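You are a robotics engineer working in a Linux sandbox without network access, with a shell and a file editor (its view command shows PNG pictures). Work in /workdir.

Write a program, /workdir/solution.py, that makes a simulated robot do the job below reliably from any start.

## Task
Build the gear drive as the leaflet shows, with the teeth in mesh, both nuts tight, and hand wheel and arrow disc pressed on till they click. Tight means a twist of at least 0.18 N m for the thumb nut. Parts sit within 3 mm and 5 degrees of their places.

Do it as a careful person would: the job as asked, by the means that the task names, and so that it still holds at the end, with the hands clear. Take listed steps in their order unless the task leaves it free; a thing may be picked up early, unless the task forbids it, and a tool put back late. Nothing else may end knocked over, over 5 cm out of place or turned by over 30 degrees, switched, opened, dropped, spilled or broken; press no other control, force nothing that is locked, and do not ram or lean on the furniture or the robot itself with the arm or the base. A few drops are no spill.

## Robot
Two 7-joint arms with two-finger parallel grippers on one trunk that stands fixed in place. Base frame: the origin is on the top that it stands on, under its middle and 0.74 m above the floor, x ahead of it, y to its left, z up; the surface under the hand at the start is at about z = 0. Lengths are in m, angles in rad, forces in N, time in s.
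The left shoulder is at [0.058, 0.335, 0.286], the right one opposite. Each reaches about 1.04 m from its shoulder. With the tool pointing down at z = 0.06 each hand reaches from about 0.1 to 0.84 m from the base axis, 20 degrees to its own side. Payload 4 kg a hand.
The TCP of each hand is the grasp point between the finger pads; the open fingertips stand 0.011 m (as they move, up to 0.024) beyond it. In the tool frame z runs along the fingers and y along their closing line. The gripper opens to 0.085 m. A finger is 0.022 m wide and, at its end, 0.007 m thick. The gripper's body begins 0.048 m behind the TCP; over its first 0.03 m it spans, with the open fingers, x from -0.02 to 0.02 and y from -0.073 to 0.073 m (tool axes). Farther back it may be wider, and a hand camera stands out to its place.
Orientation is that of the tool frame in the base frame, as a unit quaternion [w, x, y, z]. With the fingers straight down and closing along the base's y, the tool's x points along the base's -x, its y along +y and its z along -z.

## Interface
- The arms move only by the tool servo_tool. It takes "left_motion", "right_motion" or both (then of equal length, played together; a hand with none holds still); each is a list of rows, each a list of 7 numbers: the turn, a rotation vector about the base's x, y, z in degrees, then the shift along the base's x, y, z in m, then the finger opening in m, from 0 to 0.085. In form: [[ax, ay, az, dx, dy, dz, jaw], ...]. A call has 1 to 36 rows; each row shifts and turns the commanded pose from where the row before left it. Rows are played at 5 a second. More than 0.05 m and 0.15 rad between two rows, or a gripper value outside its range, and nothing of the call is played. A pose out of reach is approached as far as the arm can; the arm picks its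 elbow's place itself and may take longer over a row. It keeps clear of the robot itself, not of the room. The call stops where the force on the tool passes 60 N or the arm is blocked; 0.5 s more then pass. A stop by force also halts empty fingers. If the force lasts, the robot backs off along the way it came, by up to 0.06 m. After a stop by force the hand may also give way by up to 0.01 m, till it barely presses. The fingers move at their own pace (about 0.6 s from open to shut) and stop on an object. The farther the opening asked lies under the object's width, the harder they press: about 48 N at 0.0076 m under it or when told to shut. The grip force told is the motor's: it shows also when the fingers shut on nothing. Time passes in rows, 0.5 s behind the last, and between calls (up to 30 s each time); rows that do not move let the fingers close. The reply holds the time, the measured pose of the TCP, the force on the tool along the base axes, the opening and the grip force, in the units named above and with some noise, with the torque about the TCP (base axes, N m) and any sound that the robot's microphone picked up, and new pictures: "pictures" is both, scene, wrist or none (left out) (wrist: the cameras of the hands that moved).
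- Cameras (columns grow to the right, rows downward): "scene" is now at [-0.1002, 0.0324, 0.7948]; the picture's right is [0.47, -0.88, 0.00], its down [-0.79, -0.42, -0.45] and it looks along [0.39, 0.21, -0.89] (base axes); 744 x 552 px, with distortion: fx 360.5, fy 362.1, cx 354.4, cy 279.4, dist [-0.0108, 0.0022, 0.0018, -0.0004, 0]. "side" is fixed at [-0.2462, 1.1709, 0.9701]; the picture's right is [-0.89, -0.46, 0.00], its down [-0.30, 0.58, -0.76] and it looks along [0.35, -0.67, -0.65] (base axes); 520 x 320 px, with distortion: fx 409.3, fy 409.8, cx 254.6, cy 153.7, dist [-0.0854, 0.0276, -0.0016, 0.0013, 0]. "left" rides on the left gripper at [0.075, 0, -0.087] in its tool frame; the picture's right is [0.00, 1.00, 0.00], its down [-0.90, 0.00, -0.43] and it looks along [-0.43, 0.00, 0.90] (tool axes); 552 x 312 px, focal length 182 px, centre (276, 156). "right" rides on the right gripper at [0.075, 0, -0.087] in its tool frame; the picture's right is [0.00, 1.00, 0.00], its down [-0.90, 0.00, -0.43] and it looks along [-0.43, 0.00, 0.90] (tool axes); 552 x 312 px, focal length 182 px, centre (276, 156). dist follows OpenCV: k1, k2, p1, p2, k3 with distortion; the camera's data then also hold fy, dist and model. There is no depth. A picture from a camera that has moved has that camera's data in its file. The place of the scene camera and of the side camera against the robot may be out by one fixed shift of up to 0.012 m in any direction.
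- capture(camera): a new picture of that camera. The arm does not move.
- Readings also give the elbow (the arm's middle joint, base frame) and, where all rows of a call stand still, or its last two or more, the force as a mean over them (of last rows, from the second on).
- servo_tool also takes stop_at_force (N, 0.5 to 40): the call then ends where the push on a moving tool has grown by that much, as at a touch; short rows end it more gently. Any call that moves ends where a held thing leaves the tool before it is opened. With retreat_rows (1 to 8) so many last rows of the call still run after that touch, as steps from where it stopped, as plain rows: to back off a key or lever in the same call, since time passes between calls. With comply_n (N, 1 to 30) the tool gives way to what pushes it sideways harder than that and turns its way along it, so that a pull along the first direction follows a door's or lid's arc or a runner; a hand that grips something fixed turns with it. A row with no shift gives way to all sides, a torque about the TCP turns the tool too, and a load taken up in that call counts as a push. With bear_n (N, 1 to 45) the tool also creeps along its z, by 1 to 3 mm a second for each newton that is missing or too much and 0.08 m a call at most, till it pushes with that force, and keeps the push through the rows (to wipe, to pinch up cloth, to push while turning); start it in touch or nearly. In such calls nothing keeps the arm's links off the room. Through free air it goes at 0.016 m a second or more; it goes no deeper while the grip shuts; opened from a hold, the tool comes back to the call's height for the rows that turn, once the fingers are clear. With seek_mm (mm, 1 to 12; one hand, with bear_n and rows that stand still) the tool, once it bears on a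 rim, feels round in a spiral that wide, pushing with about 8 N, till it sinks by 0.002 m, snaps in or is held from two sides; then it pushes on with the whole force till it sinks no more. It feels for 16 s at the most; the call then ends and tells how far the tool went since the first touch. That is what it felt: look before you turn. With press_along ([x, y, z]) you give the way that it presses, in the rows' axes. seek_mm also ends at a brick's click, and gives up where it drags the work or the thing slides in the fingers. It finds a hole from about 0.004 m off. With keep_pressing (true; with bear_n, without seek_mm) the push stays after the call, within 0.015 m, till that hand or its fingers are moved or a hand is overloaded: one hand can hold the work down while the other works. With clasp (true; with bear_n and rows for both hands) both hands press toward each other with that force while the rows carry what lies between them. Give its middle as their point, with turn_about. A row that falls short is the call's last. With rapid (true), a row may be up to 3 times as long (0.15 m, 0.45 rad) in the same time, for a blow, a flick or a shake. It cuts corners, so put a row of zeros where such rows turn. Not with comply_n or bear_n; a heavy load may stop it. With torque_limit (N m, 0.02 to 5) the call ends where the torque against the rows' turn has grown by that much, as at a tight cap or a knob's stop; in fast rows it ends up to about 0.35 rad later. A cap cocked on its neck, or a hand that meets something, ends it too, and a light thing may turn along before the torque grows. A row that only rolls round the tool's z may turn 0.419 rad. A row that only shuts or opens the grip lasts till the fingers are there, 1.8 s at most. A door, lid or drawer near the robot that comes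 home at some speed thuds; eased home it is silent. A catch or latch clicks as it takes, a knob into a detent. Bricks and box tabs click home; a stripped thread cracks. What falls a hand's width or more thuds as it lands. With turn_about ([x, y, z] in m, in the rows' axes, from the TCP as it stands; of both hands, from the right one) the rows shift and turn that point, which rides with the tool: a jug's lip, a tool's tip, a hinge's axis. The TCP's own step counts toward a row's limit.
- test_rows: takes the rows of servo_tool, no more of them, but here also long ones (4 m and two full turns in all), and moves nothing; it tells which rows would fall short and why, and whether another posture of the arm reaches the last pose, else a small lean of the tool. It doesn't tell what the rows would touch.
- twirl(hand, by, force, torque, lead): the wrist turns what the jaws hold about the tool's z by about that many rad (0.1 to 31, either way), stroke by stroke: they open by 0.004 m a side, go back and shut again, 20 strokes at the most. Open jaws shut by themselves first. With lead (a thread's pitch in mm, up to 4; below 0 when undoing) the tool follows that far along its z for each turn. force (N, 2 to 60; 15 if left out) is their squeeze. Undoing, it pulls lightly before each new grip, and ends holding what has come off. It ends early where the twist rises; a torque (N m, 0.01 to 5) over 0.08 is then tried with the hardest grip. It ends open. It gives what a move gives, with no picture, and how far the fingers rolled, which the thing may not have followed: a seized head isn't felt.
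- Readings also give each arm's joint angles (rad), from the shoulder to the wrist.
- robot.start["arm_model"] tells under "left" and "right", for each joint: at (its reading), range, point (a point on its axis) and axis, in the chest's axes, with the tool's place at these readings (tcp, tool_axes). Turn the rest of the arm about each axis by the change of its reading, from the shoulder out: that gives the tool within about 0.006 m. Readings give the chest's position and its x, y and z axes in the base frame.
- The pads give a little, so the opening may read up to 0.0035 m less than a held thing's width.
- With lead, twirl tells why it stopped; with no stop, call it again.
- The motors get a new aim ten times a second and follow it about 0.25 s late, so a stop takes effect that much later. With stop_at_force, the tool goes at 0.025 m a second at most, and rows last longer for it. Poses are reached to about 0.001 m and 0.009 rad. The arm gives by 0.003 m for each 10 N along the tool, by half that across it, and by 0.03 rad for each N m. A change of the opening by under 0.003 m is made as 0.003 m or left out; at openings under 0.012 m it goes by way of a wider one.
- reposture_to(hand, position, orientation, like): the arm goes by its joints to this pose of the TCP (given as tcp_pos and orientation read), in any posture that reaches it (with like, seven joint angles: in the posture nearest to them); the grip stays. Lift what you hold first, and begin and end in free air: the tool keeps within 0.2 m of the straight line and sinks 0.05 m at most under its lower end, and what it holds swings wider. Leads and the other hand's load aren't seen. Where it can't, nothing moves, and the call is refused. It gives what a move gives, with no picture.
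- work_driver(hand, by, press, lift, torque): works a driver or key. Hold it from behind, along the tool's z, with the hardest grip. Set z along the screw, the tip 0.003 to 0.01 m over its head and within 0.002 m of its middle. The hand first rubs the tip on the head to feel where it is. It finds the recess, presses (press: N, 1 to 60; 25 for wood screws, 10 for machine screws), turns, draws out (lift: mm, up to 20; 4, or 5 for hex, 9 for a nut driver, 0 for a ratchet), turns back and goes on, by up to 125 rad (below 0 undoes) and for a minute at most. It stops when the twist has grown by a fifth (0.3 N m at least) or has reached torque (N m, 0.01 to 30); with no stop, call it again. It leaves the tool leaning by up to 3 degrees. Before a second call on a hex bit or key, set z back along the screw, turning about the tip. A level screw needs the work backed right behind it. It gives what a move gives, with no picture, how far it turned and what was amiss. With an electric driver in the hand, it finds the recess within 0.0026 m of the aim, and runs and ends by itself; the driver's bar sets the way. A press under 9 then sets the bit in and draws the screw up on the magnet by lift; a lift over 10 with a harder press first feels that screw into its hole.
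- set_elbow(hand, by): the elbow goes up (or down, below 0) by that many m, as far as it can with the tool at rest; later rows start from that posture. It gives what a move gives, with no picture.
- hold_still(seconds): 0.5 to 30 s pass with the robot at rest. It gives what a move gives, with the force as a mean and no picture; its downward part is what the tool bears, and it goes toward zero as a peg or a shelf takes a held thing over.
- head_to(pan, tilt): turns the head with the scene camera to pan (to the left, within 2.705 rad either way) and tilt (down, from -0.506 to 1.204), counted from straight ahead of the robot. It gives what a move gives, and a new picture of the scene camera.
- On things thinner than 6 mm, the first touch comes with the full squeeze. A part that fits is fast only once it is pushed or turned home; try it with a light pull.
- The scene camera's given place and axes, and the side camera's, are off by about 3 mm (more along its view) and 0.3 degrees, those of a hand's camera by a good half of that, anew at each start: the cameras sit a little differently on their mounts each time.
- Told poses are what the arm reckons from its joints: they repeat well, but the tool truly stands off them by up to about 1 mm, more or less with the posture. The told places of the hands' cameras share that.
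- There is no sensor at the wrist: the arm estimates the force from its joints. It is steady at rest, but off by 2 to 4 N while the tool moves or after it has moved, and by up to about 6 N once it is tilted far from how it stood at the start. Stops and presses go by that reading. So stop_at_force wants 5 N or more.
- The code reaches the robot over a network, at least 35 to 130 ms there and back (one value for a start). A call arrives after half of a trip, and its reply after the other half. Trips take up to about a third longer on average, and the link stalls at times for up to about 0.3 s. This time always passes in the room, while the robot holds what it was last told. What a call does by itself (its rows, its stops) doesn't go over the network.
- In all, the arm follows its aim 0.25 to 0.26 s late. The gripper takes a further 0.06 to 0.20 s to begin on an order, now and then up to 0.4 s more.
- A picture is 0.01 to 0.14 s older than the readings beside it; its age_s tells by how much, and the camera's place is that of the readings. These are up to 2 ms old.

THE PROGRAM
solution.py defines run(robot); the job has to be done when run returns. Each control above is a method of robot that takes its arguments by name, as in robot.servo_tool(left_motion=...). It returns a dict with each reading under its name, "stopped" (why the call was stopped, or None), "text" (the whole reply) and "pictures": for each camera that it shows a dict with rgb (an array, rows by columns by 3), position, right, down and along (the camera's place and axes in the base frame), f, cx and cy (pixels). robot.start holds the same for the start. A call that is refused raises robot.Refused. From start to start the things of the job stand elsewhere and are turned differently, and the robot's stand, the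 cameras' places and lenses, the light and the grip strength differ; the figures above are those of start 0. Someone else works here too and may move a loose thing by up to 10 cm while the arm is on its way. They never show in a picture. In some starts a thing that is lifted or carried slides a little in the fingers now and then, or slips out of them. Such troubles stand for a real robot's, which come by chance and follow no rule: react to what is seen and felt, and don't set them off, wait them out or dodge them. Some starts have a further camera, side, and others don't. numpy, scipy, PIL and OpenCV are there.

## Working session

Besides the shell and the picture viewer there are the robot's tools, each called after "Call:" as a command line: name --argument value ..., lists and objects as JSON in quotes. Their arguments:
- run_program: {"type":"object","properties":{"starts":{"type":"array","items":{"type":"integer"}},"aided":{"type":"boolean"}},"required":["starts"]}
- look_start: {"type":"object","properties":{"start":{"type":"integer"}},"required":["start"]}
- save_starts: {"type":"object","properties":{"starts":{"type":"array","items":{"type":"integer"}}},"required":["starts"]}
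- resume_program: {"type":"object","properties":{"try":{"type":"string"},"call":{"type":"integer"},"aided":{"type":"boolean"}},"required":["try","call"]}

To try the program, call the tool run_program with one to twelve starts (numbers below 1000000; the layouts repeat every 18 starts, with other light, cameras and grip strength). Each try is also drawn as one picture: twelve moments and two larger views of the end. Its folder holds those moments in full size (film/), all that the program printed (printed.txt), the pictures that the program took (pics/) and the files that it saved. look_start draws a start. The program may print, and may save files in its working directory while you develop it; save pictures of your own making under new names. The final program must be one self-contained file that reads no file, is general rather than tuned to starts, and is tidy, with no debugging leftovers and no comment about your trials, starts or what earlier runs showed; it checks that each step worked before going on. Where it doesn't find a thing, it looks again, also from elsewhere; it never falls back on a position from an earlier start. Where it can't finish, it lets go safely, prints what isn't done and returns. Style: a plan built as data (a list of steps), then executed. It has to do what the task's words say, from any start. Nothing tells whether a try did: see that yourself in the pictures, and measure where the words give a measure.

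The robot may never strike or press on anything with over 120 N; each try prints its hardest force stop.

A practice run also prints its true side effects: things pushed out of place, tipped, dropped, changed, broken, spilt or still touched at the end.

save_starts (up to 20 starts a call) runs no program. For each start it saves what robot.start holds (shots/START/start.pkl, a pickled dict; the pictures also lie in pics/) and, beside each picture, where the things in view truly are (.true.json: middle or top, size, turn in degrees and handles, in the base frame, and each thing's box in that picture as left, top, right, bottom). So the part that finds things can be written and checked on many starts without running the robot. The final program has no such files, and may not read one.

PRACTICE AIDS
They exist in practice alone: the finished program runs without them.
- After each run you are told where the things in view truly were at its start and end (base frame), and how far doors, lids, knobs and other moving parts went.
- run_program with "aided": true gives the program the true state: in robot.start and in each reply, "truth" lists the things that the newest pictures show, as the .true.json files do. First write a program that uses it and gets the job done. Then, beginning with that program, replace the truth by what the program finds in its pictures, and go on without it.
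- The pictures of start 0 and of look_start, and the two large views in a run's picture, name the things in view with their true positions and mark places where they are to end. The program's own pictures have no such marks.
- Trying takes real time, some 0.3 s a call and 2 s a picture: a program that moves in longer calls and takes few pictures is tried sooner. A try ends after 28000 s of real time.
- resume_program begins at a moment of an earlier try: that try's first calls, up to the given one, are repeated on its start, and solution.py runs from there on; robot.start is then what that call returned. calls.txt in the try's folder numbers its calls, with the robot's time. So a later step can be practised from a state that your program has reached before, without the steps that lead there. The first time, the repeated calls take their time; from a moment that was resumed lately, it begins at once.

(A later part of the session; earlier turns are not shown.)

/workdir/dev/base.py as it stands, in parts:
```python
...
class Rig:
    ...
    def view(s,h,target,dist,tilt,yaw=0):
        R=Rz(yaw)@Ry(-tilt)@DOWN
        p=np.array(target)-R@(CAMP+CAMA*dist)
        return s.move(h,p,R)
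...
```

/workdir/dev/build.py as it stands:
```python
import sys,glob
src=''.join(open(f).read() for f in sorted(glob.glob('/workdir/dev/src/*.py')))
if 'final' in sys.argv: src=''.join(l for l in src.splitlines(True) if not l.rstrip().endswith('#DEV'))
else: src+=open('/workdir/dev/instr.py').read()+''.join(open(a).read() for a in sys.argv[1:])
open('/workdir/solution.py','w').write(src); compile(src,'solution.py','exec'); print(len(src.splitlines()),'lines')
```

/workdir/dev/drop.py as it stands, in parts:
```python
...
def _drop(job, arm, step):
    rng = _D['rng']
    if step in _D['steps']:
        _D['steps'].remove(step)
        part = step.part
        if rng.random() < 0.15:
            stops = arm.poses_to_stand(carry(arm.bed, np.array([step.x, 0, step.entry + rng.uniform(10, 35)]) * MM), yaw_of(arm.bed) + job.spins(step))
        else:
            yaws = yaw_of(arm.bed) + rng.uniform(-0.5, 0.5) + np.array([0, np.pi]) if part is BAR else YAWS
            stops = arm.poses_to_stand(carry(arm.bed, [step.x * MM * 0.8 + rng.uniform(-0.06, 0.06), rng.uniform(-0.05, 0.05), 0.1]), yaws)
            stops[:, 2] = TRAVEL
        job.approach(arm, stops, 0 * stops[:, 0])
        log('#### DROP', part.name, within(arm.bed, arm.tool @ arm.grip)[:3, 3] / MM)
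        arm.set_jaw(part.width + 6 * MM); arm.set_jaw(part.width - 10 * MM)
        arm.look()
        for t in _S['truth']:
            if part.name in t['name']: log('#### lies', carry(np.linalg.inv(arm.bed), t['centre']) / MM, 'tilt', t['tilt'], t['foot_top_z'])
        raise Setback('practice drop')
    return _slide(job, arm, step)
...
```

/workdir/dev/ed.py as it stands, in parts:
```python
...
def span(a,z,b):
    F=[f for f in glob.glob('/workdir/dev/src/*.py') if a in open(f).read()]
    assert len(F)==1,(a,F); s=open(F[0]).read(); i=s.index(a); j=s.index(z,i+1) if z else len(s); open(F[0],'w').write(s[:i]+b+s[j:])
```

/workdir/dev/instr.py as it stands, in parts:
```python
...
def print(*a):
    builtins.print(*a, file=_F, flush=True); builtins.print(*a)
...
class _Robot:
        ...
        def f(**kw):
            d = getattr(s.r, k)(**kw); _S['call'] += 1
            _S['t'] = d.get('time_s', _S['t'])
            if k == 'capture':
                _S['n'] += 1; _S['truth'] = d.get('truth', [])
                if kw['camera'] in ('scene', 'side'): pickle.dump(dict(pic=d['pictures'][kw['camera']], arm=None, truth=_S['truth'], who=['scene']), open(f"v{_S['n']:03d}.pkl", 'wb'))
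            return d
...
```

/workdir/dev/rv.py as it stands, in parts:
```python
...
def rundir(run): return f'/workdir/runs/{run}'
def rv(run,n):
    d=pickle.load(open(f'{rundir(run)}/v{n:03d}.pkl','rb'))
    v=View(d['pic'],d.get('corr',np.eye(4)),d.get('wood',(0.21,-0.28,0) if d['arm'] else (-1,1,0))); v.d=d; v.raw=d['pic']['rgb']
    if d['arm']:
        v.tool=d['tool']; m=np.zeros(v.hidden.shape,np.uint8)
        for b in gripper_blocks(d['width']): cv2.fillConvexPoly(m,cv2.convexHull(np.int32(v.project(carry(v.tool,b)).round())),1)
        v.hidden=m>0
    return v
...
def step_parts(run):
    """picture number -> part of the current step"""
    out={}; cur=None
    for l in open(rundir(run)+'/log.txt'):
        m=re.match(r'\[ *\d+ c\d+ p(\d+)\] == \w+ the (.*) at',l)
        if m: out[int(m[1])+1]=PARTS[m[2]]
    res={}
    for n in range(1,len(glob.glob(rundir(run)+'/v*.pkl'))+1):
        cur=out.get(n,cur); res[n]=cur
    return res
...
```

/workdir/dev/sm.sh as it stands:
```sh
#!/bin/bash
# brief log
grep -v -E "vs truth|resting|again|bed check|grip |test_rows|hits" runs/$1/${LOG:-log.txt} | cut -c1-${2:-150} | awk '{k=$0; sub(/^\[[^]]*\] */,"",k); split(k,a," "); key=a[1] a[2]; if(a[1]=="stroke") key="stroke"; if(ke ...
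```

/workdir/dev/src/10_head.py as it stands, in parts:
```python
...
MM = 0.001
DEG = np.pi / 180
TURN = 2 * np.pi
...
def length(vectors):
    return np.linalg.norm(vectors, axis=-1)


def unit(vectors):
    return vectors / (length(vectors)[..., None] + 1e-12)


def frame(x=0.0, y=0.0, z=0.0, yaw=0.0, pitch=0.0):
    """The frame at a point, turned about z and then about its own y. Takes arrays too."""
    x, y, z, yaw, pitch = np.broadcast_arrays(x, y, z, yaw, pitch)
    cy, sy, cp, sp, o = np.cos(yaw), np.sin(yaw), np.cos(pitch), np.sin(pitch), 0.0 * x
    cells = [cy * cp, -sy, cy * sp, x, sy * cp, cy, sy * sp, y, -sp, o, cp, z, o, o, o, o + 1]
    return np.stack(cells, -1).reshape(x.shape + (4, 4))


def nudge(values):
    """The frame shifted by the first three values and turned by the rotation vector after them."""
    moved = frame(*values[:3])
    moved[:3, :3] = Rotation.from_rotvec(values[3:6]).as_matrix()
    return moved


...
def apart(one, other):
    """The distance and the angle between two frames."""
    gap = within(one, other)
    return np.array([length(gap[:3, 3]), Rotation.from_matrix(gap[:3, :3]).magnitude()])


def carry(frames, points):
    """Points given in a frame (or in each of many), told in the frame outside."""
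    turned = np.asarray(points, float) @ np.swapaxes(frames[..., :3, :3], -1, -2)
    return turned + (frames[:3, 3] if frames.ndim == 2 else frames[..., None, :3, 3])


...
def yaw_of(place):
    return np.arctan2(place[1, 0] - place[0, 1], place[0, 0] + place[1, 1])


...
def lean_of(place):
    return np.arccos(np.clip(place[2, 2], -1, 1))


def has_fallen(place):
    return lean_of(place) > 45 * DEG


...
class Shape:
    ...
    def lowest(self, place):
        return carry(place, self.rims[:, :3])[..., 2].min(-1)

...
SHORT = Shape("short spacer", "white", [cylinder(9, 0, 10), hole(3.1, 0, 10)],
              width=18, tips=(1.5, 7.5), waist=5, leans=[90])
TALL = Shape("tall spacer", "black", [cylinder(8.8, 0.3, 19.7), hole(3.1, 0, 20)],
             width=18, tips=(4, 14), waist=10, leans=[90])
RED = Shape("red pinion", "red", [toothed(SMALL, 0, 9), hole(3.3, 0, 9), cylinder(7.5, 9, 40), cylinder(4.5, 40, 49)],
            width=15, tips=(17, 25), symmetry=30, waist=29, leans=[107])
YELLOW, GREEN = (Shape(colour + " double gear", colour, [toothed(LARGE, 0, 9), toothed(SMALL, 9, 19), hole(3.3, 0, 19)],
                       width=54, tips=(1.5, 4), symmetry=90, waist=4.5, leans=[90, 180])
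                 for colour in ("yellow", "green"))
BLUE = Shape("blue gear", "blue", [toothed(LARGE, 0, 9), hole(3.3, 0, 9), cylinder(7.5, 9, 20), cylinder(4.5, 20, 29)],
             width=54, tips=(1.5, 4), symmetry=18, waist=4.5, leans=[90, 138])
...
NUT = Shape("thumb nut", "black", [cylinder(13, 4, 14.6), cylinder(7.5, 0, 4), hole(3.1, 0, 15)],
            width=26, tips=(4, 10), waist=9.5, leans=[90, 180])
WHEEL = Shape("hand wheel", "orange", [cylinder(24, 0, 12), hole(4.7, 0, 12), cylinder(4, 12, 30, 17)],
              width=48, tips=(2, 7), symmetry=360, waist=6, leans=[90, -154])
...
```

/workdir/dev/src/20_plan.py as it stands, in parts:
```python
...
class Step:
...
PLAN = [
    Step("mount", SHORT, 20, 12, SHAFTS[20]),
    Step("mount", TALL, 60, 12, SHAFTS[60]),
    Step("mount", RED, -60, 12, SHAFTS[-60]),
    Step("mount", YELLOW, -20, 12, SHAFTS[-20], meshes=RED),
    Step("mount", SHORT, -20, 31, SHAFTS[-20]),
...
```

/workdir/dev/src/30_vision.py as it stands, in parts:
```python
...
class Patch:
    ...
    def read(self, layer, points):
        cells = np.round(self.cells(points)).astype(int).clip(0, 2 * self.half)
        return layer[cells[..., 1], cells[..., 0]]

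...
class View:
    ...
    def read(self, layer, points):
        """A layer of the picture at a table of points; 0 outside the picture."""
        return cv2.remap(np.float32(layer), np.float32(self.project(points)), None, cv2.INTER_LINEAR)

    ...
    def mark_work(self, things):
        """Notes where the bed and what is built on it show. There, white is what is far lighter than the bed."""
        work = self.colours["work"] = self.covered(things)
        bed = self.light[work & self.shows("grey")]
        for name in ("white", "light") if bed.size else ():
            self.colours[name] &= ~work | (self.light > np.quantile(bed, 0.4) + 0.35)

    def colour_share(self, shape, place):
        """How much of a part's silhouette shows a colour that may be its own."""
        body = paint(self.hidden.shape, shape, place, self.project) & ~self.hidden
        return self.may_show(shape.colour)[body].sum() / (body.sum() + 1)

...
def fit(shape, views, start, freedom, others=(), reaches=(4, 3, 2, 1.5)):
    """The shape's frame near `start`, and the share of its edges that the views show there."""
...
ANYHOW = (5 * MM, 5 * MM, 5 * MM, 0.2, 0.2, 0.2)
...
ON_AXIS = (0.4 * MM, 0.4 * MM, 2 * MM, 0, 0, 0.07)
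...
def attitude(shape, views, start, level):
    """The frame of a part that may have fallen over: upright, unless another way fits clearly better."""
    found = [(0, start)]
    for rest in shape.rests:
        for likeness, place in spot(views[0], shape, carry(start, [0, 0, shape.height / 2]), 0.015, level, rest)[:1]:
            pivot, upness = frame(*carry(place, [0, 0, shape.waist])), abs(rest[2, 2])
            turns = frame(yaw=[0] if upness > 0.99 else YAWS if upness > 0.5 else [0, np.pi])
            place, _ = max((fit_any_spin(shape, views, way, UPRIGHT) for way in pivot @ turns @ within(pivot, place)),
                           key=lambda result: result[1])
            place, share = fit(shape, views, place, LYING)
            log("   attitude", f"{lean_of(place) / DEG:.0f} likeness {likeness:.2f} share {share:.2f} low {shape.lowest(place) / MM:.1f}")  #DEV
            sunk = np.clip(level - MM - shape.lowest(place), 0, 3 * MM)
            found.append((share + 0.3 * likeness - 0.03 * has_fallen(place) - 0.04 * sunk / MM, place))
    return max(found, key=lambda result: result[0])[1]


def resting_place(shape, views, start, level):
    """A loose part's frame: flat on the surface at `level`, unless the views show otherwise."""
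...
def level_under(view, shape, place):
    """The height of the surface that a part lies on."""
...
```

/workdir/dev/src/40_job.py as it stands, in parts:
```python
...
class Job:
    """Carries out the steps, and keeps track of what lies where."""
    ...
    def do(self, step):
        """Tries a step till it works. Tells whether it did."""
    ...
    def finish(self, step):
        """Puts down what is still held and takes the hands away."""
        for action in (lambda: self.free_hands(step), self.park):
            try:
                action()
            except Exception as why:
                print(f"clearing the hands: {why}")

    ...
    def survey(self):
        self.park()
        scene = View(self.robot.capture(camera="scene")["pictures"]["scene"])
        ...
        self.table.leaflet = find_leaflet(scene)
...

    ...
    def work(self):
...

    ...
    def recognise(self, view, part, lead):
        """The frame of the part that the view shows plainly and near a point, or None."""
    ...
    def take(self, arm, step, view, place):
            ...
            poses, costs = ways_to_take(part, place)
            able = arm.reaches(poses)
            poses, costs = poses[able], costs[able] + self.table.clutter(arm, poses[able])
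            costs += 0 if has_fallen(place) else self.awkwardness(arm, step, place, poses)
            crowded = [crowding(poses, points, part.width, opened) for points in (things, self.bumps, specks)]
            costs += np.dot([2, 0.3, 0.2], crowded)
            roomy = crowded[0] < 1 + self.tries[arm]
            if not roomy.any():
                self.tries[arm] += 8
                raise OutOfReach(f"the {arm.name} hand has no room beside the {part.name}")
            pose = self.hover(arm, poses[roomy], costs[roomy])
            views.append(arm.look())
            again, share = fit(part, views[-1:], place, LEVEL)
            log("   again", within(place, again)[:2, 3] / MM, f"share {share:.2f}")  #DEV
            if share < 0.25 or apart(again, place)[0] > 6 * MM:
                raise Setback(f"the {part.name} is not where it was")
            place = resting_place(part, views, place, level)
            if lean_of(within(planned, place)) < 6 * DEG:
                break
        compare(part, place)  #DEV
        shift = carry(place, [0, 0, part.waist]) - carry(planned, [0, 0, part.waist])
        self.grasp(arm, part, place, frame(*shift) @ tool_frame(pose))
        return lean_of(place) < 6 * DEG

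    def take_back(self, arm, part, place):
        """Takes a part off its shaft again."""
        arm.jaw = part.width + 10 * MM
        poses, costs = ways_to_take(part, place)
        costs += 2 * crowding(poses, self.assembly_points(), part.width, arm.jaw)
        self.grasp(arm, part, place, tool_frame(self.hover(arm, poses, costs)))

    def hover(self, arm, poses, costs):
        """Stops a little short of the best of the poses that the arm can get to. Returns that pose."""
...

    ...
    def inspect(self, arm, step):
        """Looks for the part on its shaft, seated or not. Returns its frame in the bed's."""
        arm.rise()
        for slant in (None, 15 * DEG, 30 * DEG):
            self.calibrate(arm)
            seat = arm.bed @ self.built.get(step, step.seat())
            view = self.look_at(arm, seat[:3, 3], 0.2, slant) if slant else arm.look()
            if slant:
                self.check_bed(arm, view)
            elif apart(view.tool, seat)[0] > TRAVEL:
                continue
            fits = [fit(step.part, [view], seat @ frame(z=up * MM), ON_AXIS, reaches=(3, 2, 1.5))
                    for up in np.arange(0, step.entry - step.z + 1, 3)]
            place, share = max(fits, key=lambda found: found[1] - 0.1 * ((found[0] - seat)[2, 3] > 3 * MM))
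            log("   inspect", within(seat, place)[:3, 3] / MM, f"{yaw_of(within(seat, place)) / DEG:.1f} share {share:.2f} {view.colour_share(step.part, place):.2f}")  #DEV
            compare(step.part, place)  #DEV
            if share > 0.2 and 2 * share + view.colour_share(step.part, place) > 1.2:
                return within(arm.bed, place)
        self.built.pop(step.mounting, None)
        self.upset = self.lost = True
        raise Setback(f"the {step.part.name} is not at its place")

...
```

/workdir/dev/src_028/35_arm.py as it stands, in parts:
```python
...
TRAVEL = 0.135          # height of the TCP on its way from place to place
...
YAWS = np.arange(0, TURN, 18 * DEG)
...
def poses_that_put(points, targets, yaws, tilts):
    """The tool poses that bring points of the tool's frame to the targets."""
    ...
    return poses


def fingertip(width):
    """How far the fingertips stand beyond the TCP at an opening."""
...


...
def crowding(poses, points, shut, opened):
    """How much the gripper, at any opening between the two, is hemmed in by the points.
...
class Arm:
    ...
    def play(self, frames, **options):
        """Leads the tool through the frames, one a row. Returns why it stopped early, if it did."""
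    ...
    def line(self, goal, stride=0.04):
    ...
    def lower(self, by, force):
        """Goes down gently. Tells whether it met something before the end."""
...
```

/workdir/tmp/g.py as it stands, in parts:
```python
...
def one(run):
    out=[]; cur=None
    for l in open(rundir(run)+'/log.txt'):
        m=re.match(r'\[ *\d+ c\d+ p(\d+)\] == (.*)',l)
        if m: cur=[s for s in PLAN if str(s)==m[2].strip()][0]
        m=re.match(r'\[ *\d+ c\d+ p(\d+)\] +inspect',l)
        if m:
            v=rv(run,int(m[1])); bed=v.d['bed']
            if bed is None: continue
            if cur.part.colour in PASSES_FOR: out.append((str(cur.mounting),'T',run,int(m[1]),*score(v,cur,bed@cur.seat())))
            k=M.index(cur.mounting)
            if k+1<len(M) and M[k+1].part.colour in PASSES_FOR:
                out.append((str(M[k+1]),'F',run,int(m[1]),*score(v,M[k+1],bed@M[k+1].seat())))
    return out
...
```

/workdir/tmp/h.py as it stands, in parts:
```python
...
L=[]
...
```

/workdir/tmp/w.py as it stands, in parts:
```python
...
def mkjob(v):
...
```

View /workdir/tmp/a.png

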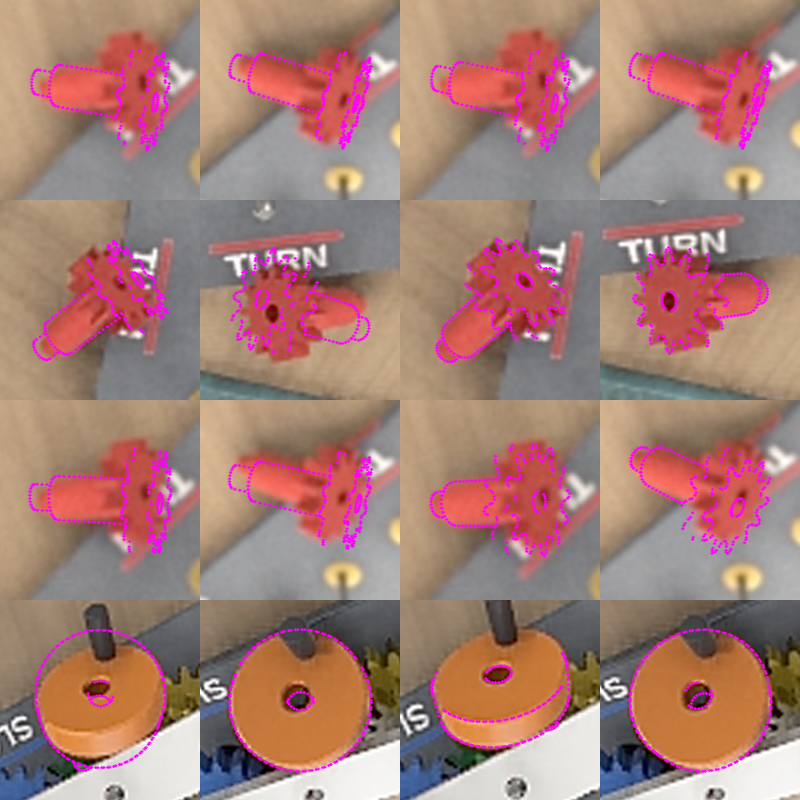

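```bash
cd /workdir && python - <<'EOF'
import sys; sys.path.insert(0,'dev'); from ed import *
sub('''    return max(found, key=lambda result: result[0])[1]


def resting_place''','''    return propped(shape, views, max(found, key=lambda result: result[0])[1])


def propped(shape, views, start):
    """The frame `start`, unless the part fits far better at some other slant, as when it leans on something."""
    best, best_share = start, fit(shape, views, start, ANYHOW)[1]
    needed, dice, waist = best_share + 0.12, np.random.default_rng(0), frame(z=shape.waist)
    for _ in range(300 if needed < 0.7 else 0):
        jolt = nudge(dice.normal(0, [3 * MM] * 3 + [0.25, 0.25, 0]))
        jolt = jolt @ frame(yaw=dice.uniform(0, TURN), pitch=np.pi * (dice.random() < 0.3 * has_fallen(best)))
        place, share = fit(shape, views, best @ waist @ jolt @ np.linalg.inv(waist), ANYHOW)
        share -= 0.03 * (1 - place[2, 2])
        if share > best_share and shape.lowest(place) > -2 * MM:
            best, best_share = place, share
    log("   propped", f"{lean_of(best) / DEG:.0f} share {best_share:.2f} needed {needed:.2f}")  #DEV
    return best if best_share > needed else start


def resting_place''')
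EOF
cat > tmp/a.py <<'EOF'
exec(open('tmp/w.py').read().split("if __name")[0])
import time
for run,n,part in [('029_start306',35,RED),('029_start306',37,RED),('029_start306',39,RED),('029_start306',41,RED),('029_start306',43,RED),('029_start309',103,WHEEL),('029_start305',79,BLUE),('029_start311',55,BLUE),('029_start310',47,YELLOW),('029_start304',73,NUT),('029_start303',29,TALL)]:
    vs=[rv(run,n),rv(run,n+1)]; job,loose=mkjob(vs[0]); t=[t for p,t,c in loose if p is part][0]
    pl=job.recognise(vs[0],part,np.array(t['centre'])); lv=level_under(vs[0],part,pl); L=[]
    def log(*a): L.append(a[1])
    t0=time.time(); p=attitude(part,vs,pl,lv)
    print(part.name,f'lean {lean_of(p)/DEG:.0f}',t['tilt'],(carry(p,[0,0,part.height/2])-t['centre'])/MM,L[-1],f'{time.time()-t0:.1f}s')
EOF
python tmp/a.py; timeout 500 python tmp/h.py > tmp/h.txt 2>&1; grep -c . tmp/h.txt; grep -v "^  " tmp/h.txt | cut -c1-230
```

```text
red pinion lean 107 124 [ 0.91 -2.52 -1.27] 124 share 0.43 needed 0.43 5.4s
red pinion lean 1 124 [13.94 -2.71 17.07] 21 share 0.35 needed 0.46 5.3s
red pinion lean 0 124 [14.04 -3.32 18.64] 21 share 0.28 needed 0.35 5.0s
red pinion lean 2 124 [13.71 -2.87 17.38] 20 share 0.33 needed 0.44 5.4s
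red pinion lean 108 124 [ 1.16 -2.16 -0.96] 94 share 0.32 needed 0.43 4.5s
hand wheel lean 122 54 [ -1.19 -15.12 -10.66] 122 share 0.66 needed 0.63 7.1s
blue gear lean 13 13 [-0.02 -0.09 -0.5 ] 13 share 0.72 needed 0.67 7.8s
blue gear lean 15 16 [-0.22 -0.54 -1.13] 15 share 0.63 needed 0.60 7.3s
yellow double gear lean 13 13 [ 0.67 -0.27 -0.27] 13 share 0.77 needed 0.62 6.9s
thumb nut lean 1 0 [-0.21 -0.34 -1.83] 1 share 0.61 needed 0.73 0.3s
tall spacer lean 1 0 [ 0.83 -0.52 -0.02] 1 share 0.71 needed 0.83 0.2s
21
274
```

```bash
cd /workdir && python - <<'EOF'
import sys; sys.path.insert(0,'dev'); from ed import *
span('''    return propped(shape, views, max(''','''def resting_place''','''    return max(found, key=lambda result: result[0])[1]


''')
sub('share + 0.3 * likeness - 0.03','share + 0.5 * likeness - 0.03')
sub('if share < 0.25 or apart(again, place)[0] > 6 * MM:','if share < (0.12 if self.lost else 0.25) or apart(again, place)[0] > 6 * MM:')
sub('''            fits = [fit(step.part, [view], seat @ frame(z=up''','''            view.mark_work(self.work())
            fits = [fit(step.part, [view], seat @ frame(z=up''')
EOF
python tmp/a.py | cut -c1-60; timeout 500 python tmp/h.py > tmp/h.txt 2>&1; grep -c . tmp/h.txt; grep -v "^  " tmp/h.txt | cut -c1-230
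cat > tmp/i.py <<'EOF'
# inspect's criterion on views with and without the part on its shaft
exec(open('tmp/w.py').read().split("if __name")[0])
from multiprocessing import Pool
def one(run):
    R=[]; M=[s for s in PLAN if s.action=='mount']; cur=None
    for l in open(rundir(run)+'/log.txt'):
        m=re.match(r'\[[^]]*\] == (.*)',l)
        if m: cur=[s for s in PLAN if str(s)==m[1].strip()][0]
        m=re.match(r'\[ *\d+ c\d+ p(\d+)\] +inspect',l)
        if not m or cur.action!='mount': continue
        v=rv(run,int(m[1])); job,loose=mkjob(v); v.mark_work(job.work())
        if cur not in job.built: continue
        for st,there in [(cur,1)]+[(s,0) for s in M[M.index(cur)+1:][:1]]+([(Step('mount',SHORT,-20,12,52),0)] if cur is M[0] else []):
            seat=job.bed@(st.seat(yaw_of(job.built[st])) if there else st.seat())
            fits=[fit(st.part,[v],seat@frame(z=up*MM),ON_AXIS,reaches=(3,2,1.5)) for up in np.arange(0,st.entry-st.z+1,3)]
            place,share=max(fits,key=lambda f:f[1]-0.1*((f[0]-seat)[2,3]>3*MM))
            R.append((st.part.name+str(st.z),there,share,v.colour_share(st.part,place)))
    return R
import os
R=sum(Pool(2).map(one,sorted(r for r in os.listdir('runs') if r[:3] in ('028','029'))),[])
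for k in sorted({r[:2] for r in R}):
    A=np.array([r[2:] for r in R if r[:2]==k]); s=2*A[:,0]+A[:,1]
    print(k,len(A),'share',A[:,0].min().round(2),A[:,0].max().round(2),'colour',A[:,1].min().round(2),A[:,1].max().round(2),'sum',s.min().round(2),s.max().round(2),'accepted',((s>1.2)&(A[:,0]>0.2)).sum())
EOF
timeout 400 python tmp/i.py
```

```text
red pinion lean 107 124 [ 0.91 -2.52 -1.27] 107 likeness 0.8
red pinion lean 107 124 [ 2.45 -2.    3.  ] 107 likeness 0.8
red pinion lean 106 124 [ 2.   -1.95 -0.85] 106 likeness 0.8
red pinion lean 2 124 [13.71 -2.87 17.38] 108 likeness 0.81 
red pinion lean 108 124 [ 1.16 -2.16 -0.96] 108 likeness 0.8
hand wheel lean 154 54 [ -1.65 -10.91 -13.72] 154 likeness 0
blue gear lean 1 13 [ 0.28  1.07 -4.06] 139 likeness 0.87 sh
blue gear lean 2 16 [-0.44  0.81 -6.44] 138 likeness 0.88 sh
yellow double gear lean 2 13 [ 0.86 -0.02 -5.33] 177 likenes
thumb nut lean 1 0 [-0.21 -0.34 -1.83] 180 likeness 0.61 sha
tall spacer lean 1 0 [ 0.83 -0.52 -0.02] 90 likeness 0.84 sh
21
274
('arrow disc53.3', 0) 18 share 0.03 0.26 colour 0.02 0.14 sum 0.16 0.66 accepted 0
('arrow disc53.3', 1) 19 share 0.53 0.79 colour 0.6 0.88 sum 1.87 2.38 accepted 19
('blue gear32', 0) 19 share 0.11 0.22 colour 0.0 0.02 sum 0.23 0.44 accepted 0
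('blue gear32', 1) 19 share 0.58 0.78 colour 0.92 0.97 sum 2.09 2.49 accepted 19
('bridge bar43', 0) 19 share 0.26 0.52 colour 0.07 0.11 sum 0.63 1.12 accepted 0
('bridge bar43', 1) 17 share 0.63 0.76 colour 0.9 0.93 sum 2.18 2.43 accepted 17
('green double gear22', 0) 17 share 0.12 0.23 colour 0.0 0.0 sum 0.24 0.45 accepted 0
('green double gear22', 1) 19 share 0.5 0.76 colour 0.92 0.97 sum 1.94 2.47 accepted 19
('hand wheel53.3', 0) 18 share 0.0 0.35 colour 0.0 0.27 sum 0.0 0.75 accepted 0
('hand wheel53.3', 1) 18 share 0.7 0.79 colour 0.94 0.96 sum 2.35 2.53 accepted 18
('red pinion12', 0) 21 share 0.0 0.16 colour 0.0 0.01 sum 0.0 0.31 accepted 0
('red pinion12', 1) 20 share 0.52 0.79 colour 0.96 0.99 sum 2.01 2.58 accepted 20
('short spacer12', 0) 20 share 0.19 0.5 colour 0.0 0.15 sum 0.37 1.03 accepted 0
('short spacer12', 1) 20 share 0.51 0.73 colour 0.44 0.82 sum 1.53 2.14 accepted 20
('short spacer31', 0) 20 share 0.27 0.51 colour 0.0 0.05 sum 0.53 1.03 accepted 0
('short spacer31', 1) 17 share 0.54 0.79 colour 0.56 0.91 sum 1.73 2.49 accepted 17
('tall spacer12', 0) 20 share 0.18 0.44 colour 0.0 0.16 sum 0.36 0.93 accepted 0
('tall spacer12', 1) 21 share 0.48 0.83 colour 0.87 0.99 sum 1.9 2.65 accepted 21
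('thumb nut55', 0) 35 share 0.0 0.32 colour 0.0 0.03 sum 0.0 0.65 accepted 0
('thumb nut55', 1) 36 share 0.52 0.88 colour 0.17 0.95 sum 1.51 2.7 accepted 36
('yellow double gear12', 0) 20 share 0.05 0.2 colour 0.0 0.04 sum 0.1 0.4 accepted 0
('yellow double gear12', 1) 20 share 0.62 0.89 colour 0.89 0.97 sum 2.17 2.75 accepted 20
```

```bash
cd /workdir && python - <<'EOF'
import sys; sys.path.insert(0,'dev'); from ed import *
sub('''                self.tries[arm] += 8
''','''                self.tries[arm] += 8
                if self.lost and not has_fallen(place):
                    self.draw_clear(arm, part, place, things)
''')
sub('''    def take_back(self, arm, part, place):''','''    def draw_clear(self, arm, part, place, things):
        """Lays the shut fingertips on a part that is hemmed in, and draws it away from what is nearest."""
        top, arm.jaw = carry(place, [0, 0, part.height]), 0.0
        gaps = (top - things) * [1, 1, 0]
        away = unit(gaps[length(gaps) < length(gaps).min() + 8 * MM].mean(0))
        poses = poses_that_put([0, 0, fingertip(0)], top, YAWS, 0)
        self.hover(arm, poses, crowding(poses, things, 0, 0))
        if arm.lower(arm.tips - part.lowest(place), 7):
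            arm.play(arm.line(frame(*0.02 * away) @ arm.aim, 3 * MM), bear_n=8)
        log("   drawn", away, arm.tips / MM)  #DEV

    def take_back(self, arm, part, place):''')
EOF
cat > dev/resume.py <<'EOF'

# ---- DEV: goes on after a drop, with what is built taken from the truth
def _run(robot):
    pics = {}; T = {}
    for c in ('left', 'right', 'scene'):
        d = robot.capture(camera=c); pics[c] = d['pictures'][c]
        T.update({(t['name'], round(t['centre'][0], 2), round(t['centre'][1], 2)): t for t in d['truth']})
    robot.start = dict(robot.hold_still(seconds=0.5), pictures=pics)
    job = Job(robot); b = [t for t in T.values() if 'bed' in t['name']][0]
    job.bed = frame(*b['centre'][:2], 0, b['yaw'] * DEG); steps = list(PLAN)
    while True:
        s = steps[0]
        t = [t for t in T.values() if s.part.name in t['name'] and length(carry(np.linalg.inv(job.bed), t['centre'])[:2] - [s.x * MM, 0]) < 4 * MM]
        if not t and s.part not in (SHORT, TALL): break
        job.built[s.mounting] = s.seat(t[0]['yaw'] * DEG - yaw_of(job.bed) if t else 0); steps.pop(0)
    begin = job.begin_step
    def begin_step(): begin(); job.upset = job.lost = True
    job.begin_step = begin_step; job.survey()
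    print(steps[0], job.do(steps[0])); job.finish(steps[0])
EOF
python dev/build.py dev/resume.py; sed -n 220,225p runs/029_start307/calls.txt | cut -c1-150; sed -n 121,124p runs/029_start306/calls.txt | cut -c1-150
```

```text
1759 lines
220 434.9 s servo_tool
221 436.2 s servo_tool
222 436.3 s capture
223 436.5 s test_rows
224 441.7 s servo_tool
225 441.8 s test_rows
121 221.0 s servo_tool
122 221.2 s capture
123 221.4 s test_rows
124 224.8 s servo_tool
```

Call:
resume_program --try "029_start307" --call 222 --aided true

```text
start 307: the program ran to its end; ended at 578 s after 74 calls; force stops 0; side effects: none; picture: runs/030_start307/film.png
truly, at the start (base frame, m): gear drive bed middle [0.253, -0.028, 0.031], turned -91.0 degrees; red pinion middle [0.415, 0.28, 0.03], turned -90.0 degrees; yellow double gear middle [0.33, 0.2, 0.015], turned -90.0 degrees; green double gear middle [0.325, 0.282, 0.015], turned -90.0 degrees; blue gear middle [0.415, 0.202, 0.02], turned -90.0 degrees; short spacer middle [0.141, 0.163, 0.005], turned -114.0 degrees; short spacer middle [0.052, 0.199, 0.005], turned -53.0 degrees; tall spacer middle [0.159, 0.215, 0.01], turned 15.0 degrees; bridge bar middle [0.345, -0.346, 0.016], turned 0.0 degrees; thumb nut middle [0.136, -0.23, 0.008], turned 148.0 degrees; thumb nut middle [0.152, -0.319, 0.008], turned -85.0 degrees; orange hand wheel middle [0.449, -0.227, 0.02], turned -51.0 degrees; black arrow disc middle [0.345, -0.252, 0.011], turned 29.0 degrees; gear tray middle [0.33, 0.24, 0.006], turned -90.0 degrees; fittings tray middle [0.345, -0.29, 0.007], turned -90.0 degrees; gear drive leaflet middle [0.6, -0.028, 0.133], turned -91.0 degrees
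truly, at the end (base frame, m): gear drive bed middle [0.253, -0.028, 0.031], turned -91.0 degrees; red pinion middle [0.254, 0.032, 0.037], turned -91.0 degrees; yellow double gear middle [0.253, -0.008, 0.022], turned -91.0 degrees; green double gear middle [0.253, -0.048, 0.032], turned -90.0 degrees; blue gear middle [0.252, -0.088, 0.047], turned -149.0 degrees; short spacer middle [0.253, -0.048, 0.017], turned -24.0 degrees; short spacer middle [0.254, -0.008, 0.036], turned -113.0 degrees; tall spacer middle [0.252, -0.089, 0.022], turned -3.0 degrees; bridge bar middle [0.254, -0.028, 0.046], turned 89.0 degrees; thumb nut middle [0.136, -0.23, 0.008], turned 148.0 degrees; thumb nut middle [0.152, -0.319, 0.008], turned -85.0 degrees; orange hand wheel middle [0.449, -0.227, 0.02], turned -51.0 degrees; black arrow disc middle [0.345, -0.252, 0.011], turned 29.0 degrees; teal t-shirt middle [0.292, 0.538, 0.044], its own corners (two of the hem, then the upper outer ends) [[0.198, 0.53, 0.003], [0.302, 0.556, 0.002], [0.211, 0.409, 0.012], [0.223, 0.597, 0.001]], the middle of its top edge [0.402, 0.506, 0.005], 12% lying open
mount the bridge bar at +0 mm True
```

Call:
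resume_program --try "029_start306" --call 122 --aided true

```text
start 306: the program ran to its end; ended at 454 s after 112 calls; force stops 0; side effects: none; picture: runs/031_start306/film.png
truly, at the start (base frame, m): gear drive bed middle [0.303, 0.323, 0.031], turned -154.0 degrees; red pinion middle [0.415, 0.58, 0.03], turned -90.0 degrees; yellow double gear middle [0.33, 0.5, 0.015], turned -90.0 degrees; green double gear middle [0.325, 0.582, 0.015], turned -90.0 degrees; blue gear middle [0.415, 0.502, 0.02], turned -90.0 degrees; short spacer middle [0.154, 0.49, 0.005], turned 146.0 degrees; short spacer middle [0.138, 0.541, 0.005], turned 74.0 degrees; tall spacer middle [0.22, 0.602, 0.015], turned 107.0 degrees; bridge bar middle [0.345, -0.046, 0.016], turned 0.0 degrees; thumb nut middle [0.125, -0.029, 0.008], turned -85.0 degrees; thumb nut middle [0.116, 0.079, 0.008], turned -99.0 degrees; orange hand wheel middle [0.453, 0.075, 0.02], turned -157.0 degrees; black arrow disc middle [0.35, 0.022, 0.011], turned 0.0 degrees; teal t-shirt middle [0.292, 0.838, 0.044], its own corners (two of the hem, then the upper outer ends) [[0.198, 0.83, 0.003], [0.302, 0.856, 0.002], [0.211, 0.709, 0.012], [0.223, 0.897, 0.001]], the middle of its top edge [0.402, 0.806, 0.005], 12% lying open; fittings tray middle [0.345, 0.01, 0.007], turned -90.0 degrees; gear tray middle [0.33, 0.54, 0.006], turned -90.0 degrees
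truly, at the end (base frame, m): gear drive bed middle [0.303, 0.323, 0.031], turned -154.0 degrees; red pinion middle [0.357, 0.349, 0.037], turned -148.0 degrees; yellow double gear middle [0.33, 0.5, 0.015], turned -90.0 degrees; green double gear middle [0.325, 0.582, 0.015], turned -90.0 degrees; blue gear middle [0.415, 0.502, 0.02], turned -90.0 degrees; short spacer middle [0.285, 0.315, 0.017], turned -119.0 degrees; short spacer middle [0.138, 0.541, 0.005], turned 74.0 degrees; tall spacer middle [0.249, 0.297, 0.022], turned 115.0 degrees; bridge bar middle [0.345, -0.046, 0.016], turned 0.0 degrees; thumb nut middle [0.125, -0.029, 0.008], turned -85.0 degrees; thumb nut middle [0.116, 0.079, 0.008], turned -99.0 degrees; orange hand wheel middle [0.453, 0.075, 0.02], turned -157.0 degrees; black arrow disc middle [0.35, 0.022, 0.011], turned 0.0 degrees; teal t-shirt middle [0.292, 0.838, 0.043], its own corners (two of the hem, then the upper outer ends) [[0.198, 0.83, 0.003], [0.302, 0.856, 0.002], [0.211, 0.709, 0.012], [0.223, 0.897, 0.001]], the middle of its top edge [0.402, 0.806, 0.005], 12% lying open; gear tray middle [0.33, 0.54, 0.006], turned -90.0 degrees
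mount the red pinion at -60 mm: the fingers did not close on the red pinion
mount the red pinion at -60 mm True
```

```bash
cd /workdir && bash dev/sm.sh 030_start307 130 | grep -v " at " | tail -12; echo; bash dev/sm.sh 031_start306 130 | grep -v " at [lr]" | tail -22; echo; awk '/#### DROP arrow/{f=1} f' runs/029_start304/log.txt | grep -v -E "test_rows|no route| at [lr]|near \[\]|unwinding" | cut -c1-140 | awk '!/hits/ || ++n<8' | head -50
```

```text
[  445 c11 p6]    leaflet [516. -27.] -1.7188733853924696
[  476 c14 p7]    bed [252.9 -26.1   1.9] -90.98212973311414 0.5406015429071458 [np.float32(1.4420893), np.float32(-0.7660204)]
[  491 c26 p11]    calibrated left [-2.2 -1.1  1.5] [0. 0. 0.] share 0.61
[  496 c29 p12]    near [(0.87, 312, -48, 0)]
[  509 c34 p12]    drawn [ 1.  -0.1  0. ] 5.310937087208374
[  509 c34 p12]    another way
[  525 c40 p13]    bed [251.7 -28.    1.2] -90.85301368158837 0.6135091007296688 [np.float32(1.5688591), np.float32(-0.76888055)]
[  541 c52 p17]    calibrated right [-0.3  1.1  1.4] [ 0.  -0.1  0.1] share 0.62
[  546 c55 p18]    near [(0.85, 331, -50, 0)]
[  570 c69 p21]    lowered gap 0.0 [-0.1  0.2]
[  572 c72 p22]    inspect [ 0.1 -0.6 -0.4] -0.1 share 0.74 0.91
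[  578 c74 p22] real 143 s, cpu 39 s

[  279 c26 p11]    calibrated left [0.1 1.  1.6] [-0.  0.  0.] share 0.52
[  284 c29 p12]    near [(0.78, 343, 384, 21), (0.46, 329, 397, 21)]
[  293 c32 p13]    attitude 1 likeness 0.61 share 0.30 low 10.5
[  293 c32 p13]    attitude 108 likeness 0.81 share 0.27 low 7.7
mount the red pinion at -60 mm: the fingers did not close on the red pinion
[  307 c40 p14] == mount the red pinion at -60 mm
[  322 c47 p15]    bed [303.5 322.    1. ] -154.11035679929594 0.6564861420379268 [np.float32(1.4481369), np.float32(0.000115823)]
[  338 c59 p19]    calibrated right [ 0.3 -1.2  0.4] [ 0.   0.1 -0.1] share 0.60
[  344 c62 p20]    near [(0.93, 230, 382, 21), (0.57, 250, 368, 21), (0.47, 246, 383, 21), (0.41, 230, 382, 2)]
[  365 c68 p21]    near [(0.94, 229, 384, 21), (0.69, 237, 378, 2), (0.56, 241, 387, 21)]
[  375 c71 p22]    attitude 1 likeness 0.70 share 0.24 low -1.0
[  375 c71 p22]    attitude 108 likeness 0.93 share 0.53 low 0.3
[  390 c79 p24]    another way
[  390 c79 p24]    no route left [0.3 0.4 0.1 2.9 0.4] [ 0.4  0.2  0.1  3.5 -1.1]
      ... x2
[  411 c90 p26]    near [(0.87, 524, 648, 2), (0.87, 524, 648, 2), (0.62, 534, 652, 21), (0.61, 520, 658, 21)]
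[  420 c93 p27]    attitude 1 likeness 0.88 share 0.51 low -1.4
[  420 c93 p27]    attitude 107 likeness 0.60 share 0.20 low -3.7
[  444 c107 p30]    lowered gap -0.5 [-0.3 -0.7]
[  447 c110 p31]    inspect [-0.3 -0.1  0. ] -0.2 share 0.50 0.98
mount the red pinion at -60 mm True
[  454 c112 p31] real 353 s, cpu 103 s

[ 1086 c571 p105] #### DROP arrow disc [ 43.8  27.  110.9]
[ 1087 c574 p106] #### lies [115.2 253.5  21. ] tilt 90 [-0.008, 0.05]
mount the arrow disc at +60 mm: practice drop
[ 1087 c574 p106] == mount the arrow disc at +60 mm
[ 1111 c583 p108]    hits 0.6 [(0.88, 176, 87), (0.88, 176, 87), (0.64, 168, 84), (0.6, -43, 454), (0.59, -55, 420)]
[ 1111 c583 p108]    hits 0.6 [(0.88, 170, 84), (0.88, 170, 84), (0.88, 171, 85), (0.88, 171, 85), (0.88, 176, 87)]
[ 1168 c594 p113]    leaflet [474. 116.] -44.977186917769615
[ 1168 c594 p113]    hits 0.55 [(0.77, 592, 265), (0.64, 610, 281), (0.63, 610, 281), (0.61, 351, 166), (0.6, -31, 468)]
[ 1235 c607 p117]    hits 0.6 [(0.77, 592, 265), (0.64, 610, 281), (0.63, 610, 281), (0.61, 351, 166), (0.6, -31, 468)]
[ 1251 c610 p118]    hits 0.6 [(0.77, 592, 265), (0.64, 610, 281), (0.63, 610, 281), (0.61, 351, 166), (0.6, -31, 468)]
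[ 1267 c613 p119]    hits 0.6 [(0.86, 591, 264), (0.77, 592, 265), (0.73, 601, 276), (0.73, 601, 276), (0.68, 45, -10)]
[ 1302 c620 p121]    hits 0.6 [(0.86, 591, 264), (0.77, 592, 265), (0.73, 601, 276), (0.73, 601, 276), (0.68, 45, -10)]
[ 1404 c640 p126]    near [(0.4, -68, -38, 23)]
[ 1492 c665 p132]    near [(0.68, 334, 264, 23)]
[ 1492 c665 p132]    elbow left [-0.62, 0.888, -1.613, 2.096, 0.944, 1.279, 1.653]
mount the arrow disc at +60 mm: the arrow disc is nowhere to be seen
[ 1500 c669 p133] == mount the arrow disc at +60 mm
[ 1509 c672 p134]    near [(0.42, 338, 238, 23)]
[ 1521 c679 p136]    again [ 0.6 -0.8] share 0.26
[ 1521 c679 p136]    vs truth [-254.6  -24.5   26.7] spin 178.6 lean 92/90 foot -0.008
mount the arrow disc at +60 mm: the fingers did not close on the arrow disc
[ 1526 c682 p136] == mount the arrow disc at +60 mm
[ 1561 c694 p141]    leaflet [478.5 120. ] -44.977186917769615
[ 1622 c704 p144]    elbow left [1.419, 0.272, 1.429, 2.332, -0.382, 0.805, -2.084]
[ 1631 c708 p145]    elbow left [0.691, -0.569, 1.007, 2.133, 0.487, 1.365, -2.389]
[ 1653 c712 p146]    near [(0.55, 358, 222, 23)]
[ 1846 c753 p156]    forced park right
[ 1859 c759 p158]    elbow left [1.349, 0.428, 1.223, 2.147, -0.517, 0.908, -1.614]
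[ 1870 c763 p159]    elbow left [-0.325, 0.168, 1.585, 2.402, -0.241, 0.754, -2.107]
[ 1883 c767 p160]    elbow left [-0.642, -0.157, 1.368, 2.45, 0.225, 0.728, 1.848]
[ 1893 c771 p161]    elbow left [-1.47, 0.471, 1.651, 2.346, -0.333, 1.19, 0.682]
[ 1906 c775 p162]    near [(0.59, 364, 215, 23)]
mount the arrow disc at +60 mm: the arrow disc is nowhere to be seen
[ 1912 c778 p163] == mount the arrow disc at +60 mm
[ 1921 c783 p166]    leaflet [474. 116.] -44.977186917769615
[ 1968 c789 p168]    elbow left [-1.019, 0.305, -1.134, 2.255, 0.386, 0.794, 2.285]
[ 2016 c802 p172]    elbow left [-0.457, 0.14, -1.108, 1.913, 0.134, 1.173, -0.386]
[ 2037 c806 p173]    elbow left [0.695, 1.016, -1.548, 1.831, 1.026, 1.414, 1.66]
[ 2186 c840 p181]    near [(0.58, 360, 214, 23)]
mount the arrow disc at +60 mm: the arrow disc is nowhere to be seen
[ 2220 c852 p185] == mount the arrow disc at +60 mm
[ 2241 c861 p189]    leaflet [474. 116.] -44.977186917769615
[ 2277 c864 p190]    near [(0.63, 593, 261, 23)]
[ 2283 c867 p191]    attitude 91 likeness 0.62 share 0.58 low -0.8
[ 2283 c867 p191]    another way
[ 2330 c883 p195]    leaflet [492. 130.] -44.97718691776962
[ 2578 c939 p208]    near [(0.49, 365, 226, 23)]
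[ 2594 c944 p209]    near [(0.57, 363, 213, 23)]
[ 2606 c947 p210]    near [(0.65, 337, 261, 23)]
mount the arrow disc at +60 mm: the arrow disc is nowhere to be seen
```

```bash
cd /workdir && python - <<'EOF'
s=open('dev/drop.py').read()
s=s.replace('''            stops[:, 2] = TRAVEL
''','''            stops[:, 2] = TRAVEL
            if rng.random() < 0.6: stops[:, :2] += rng.random() * (arm.aim[:2, 3] - stops[:, :2])
''').replace('rng.random() < 0.15','rng.random() < 0.08').replace('[:5]]','[:4]]')
open('dev/drop.py','w').write(s)
EOF
python dev/build.py dev/drop.py
```

```text
1771 lines
```

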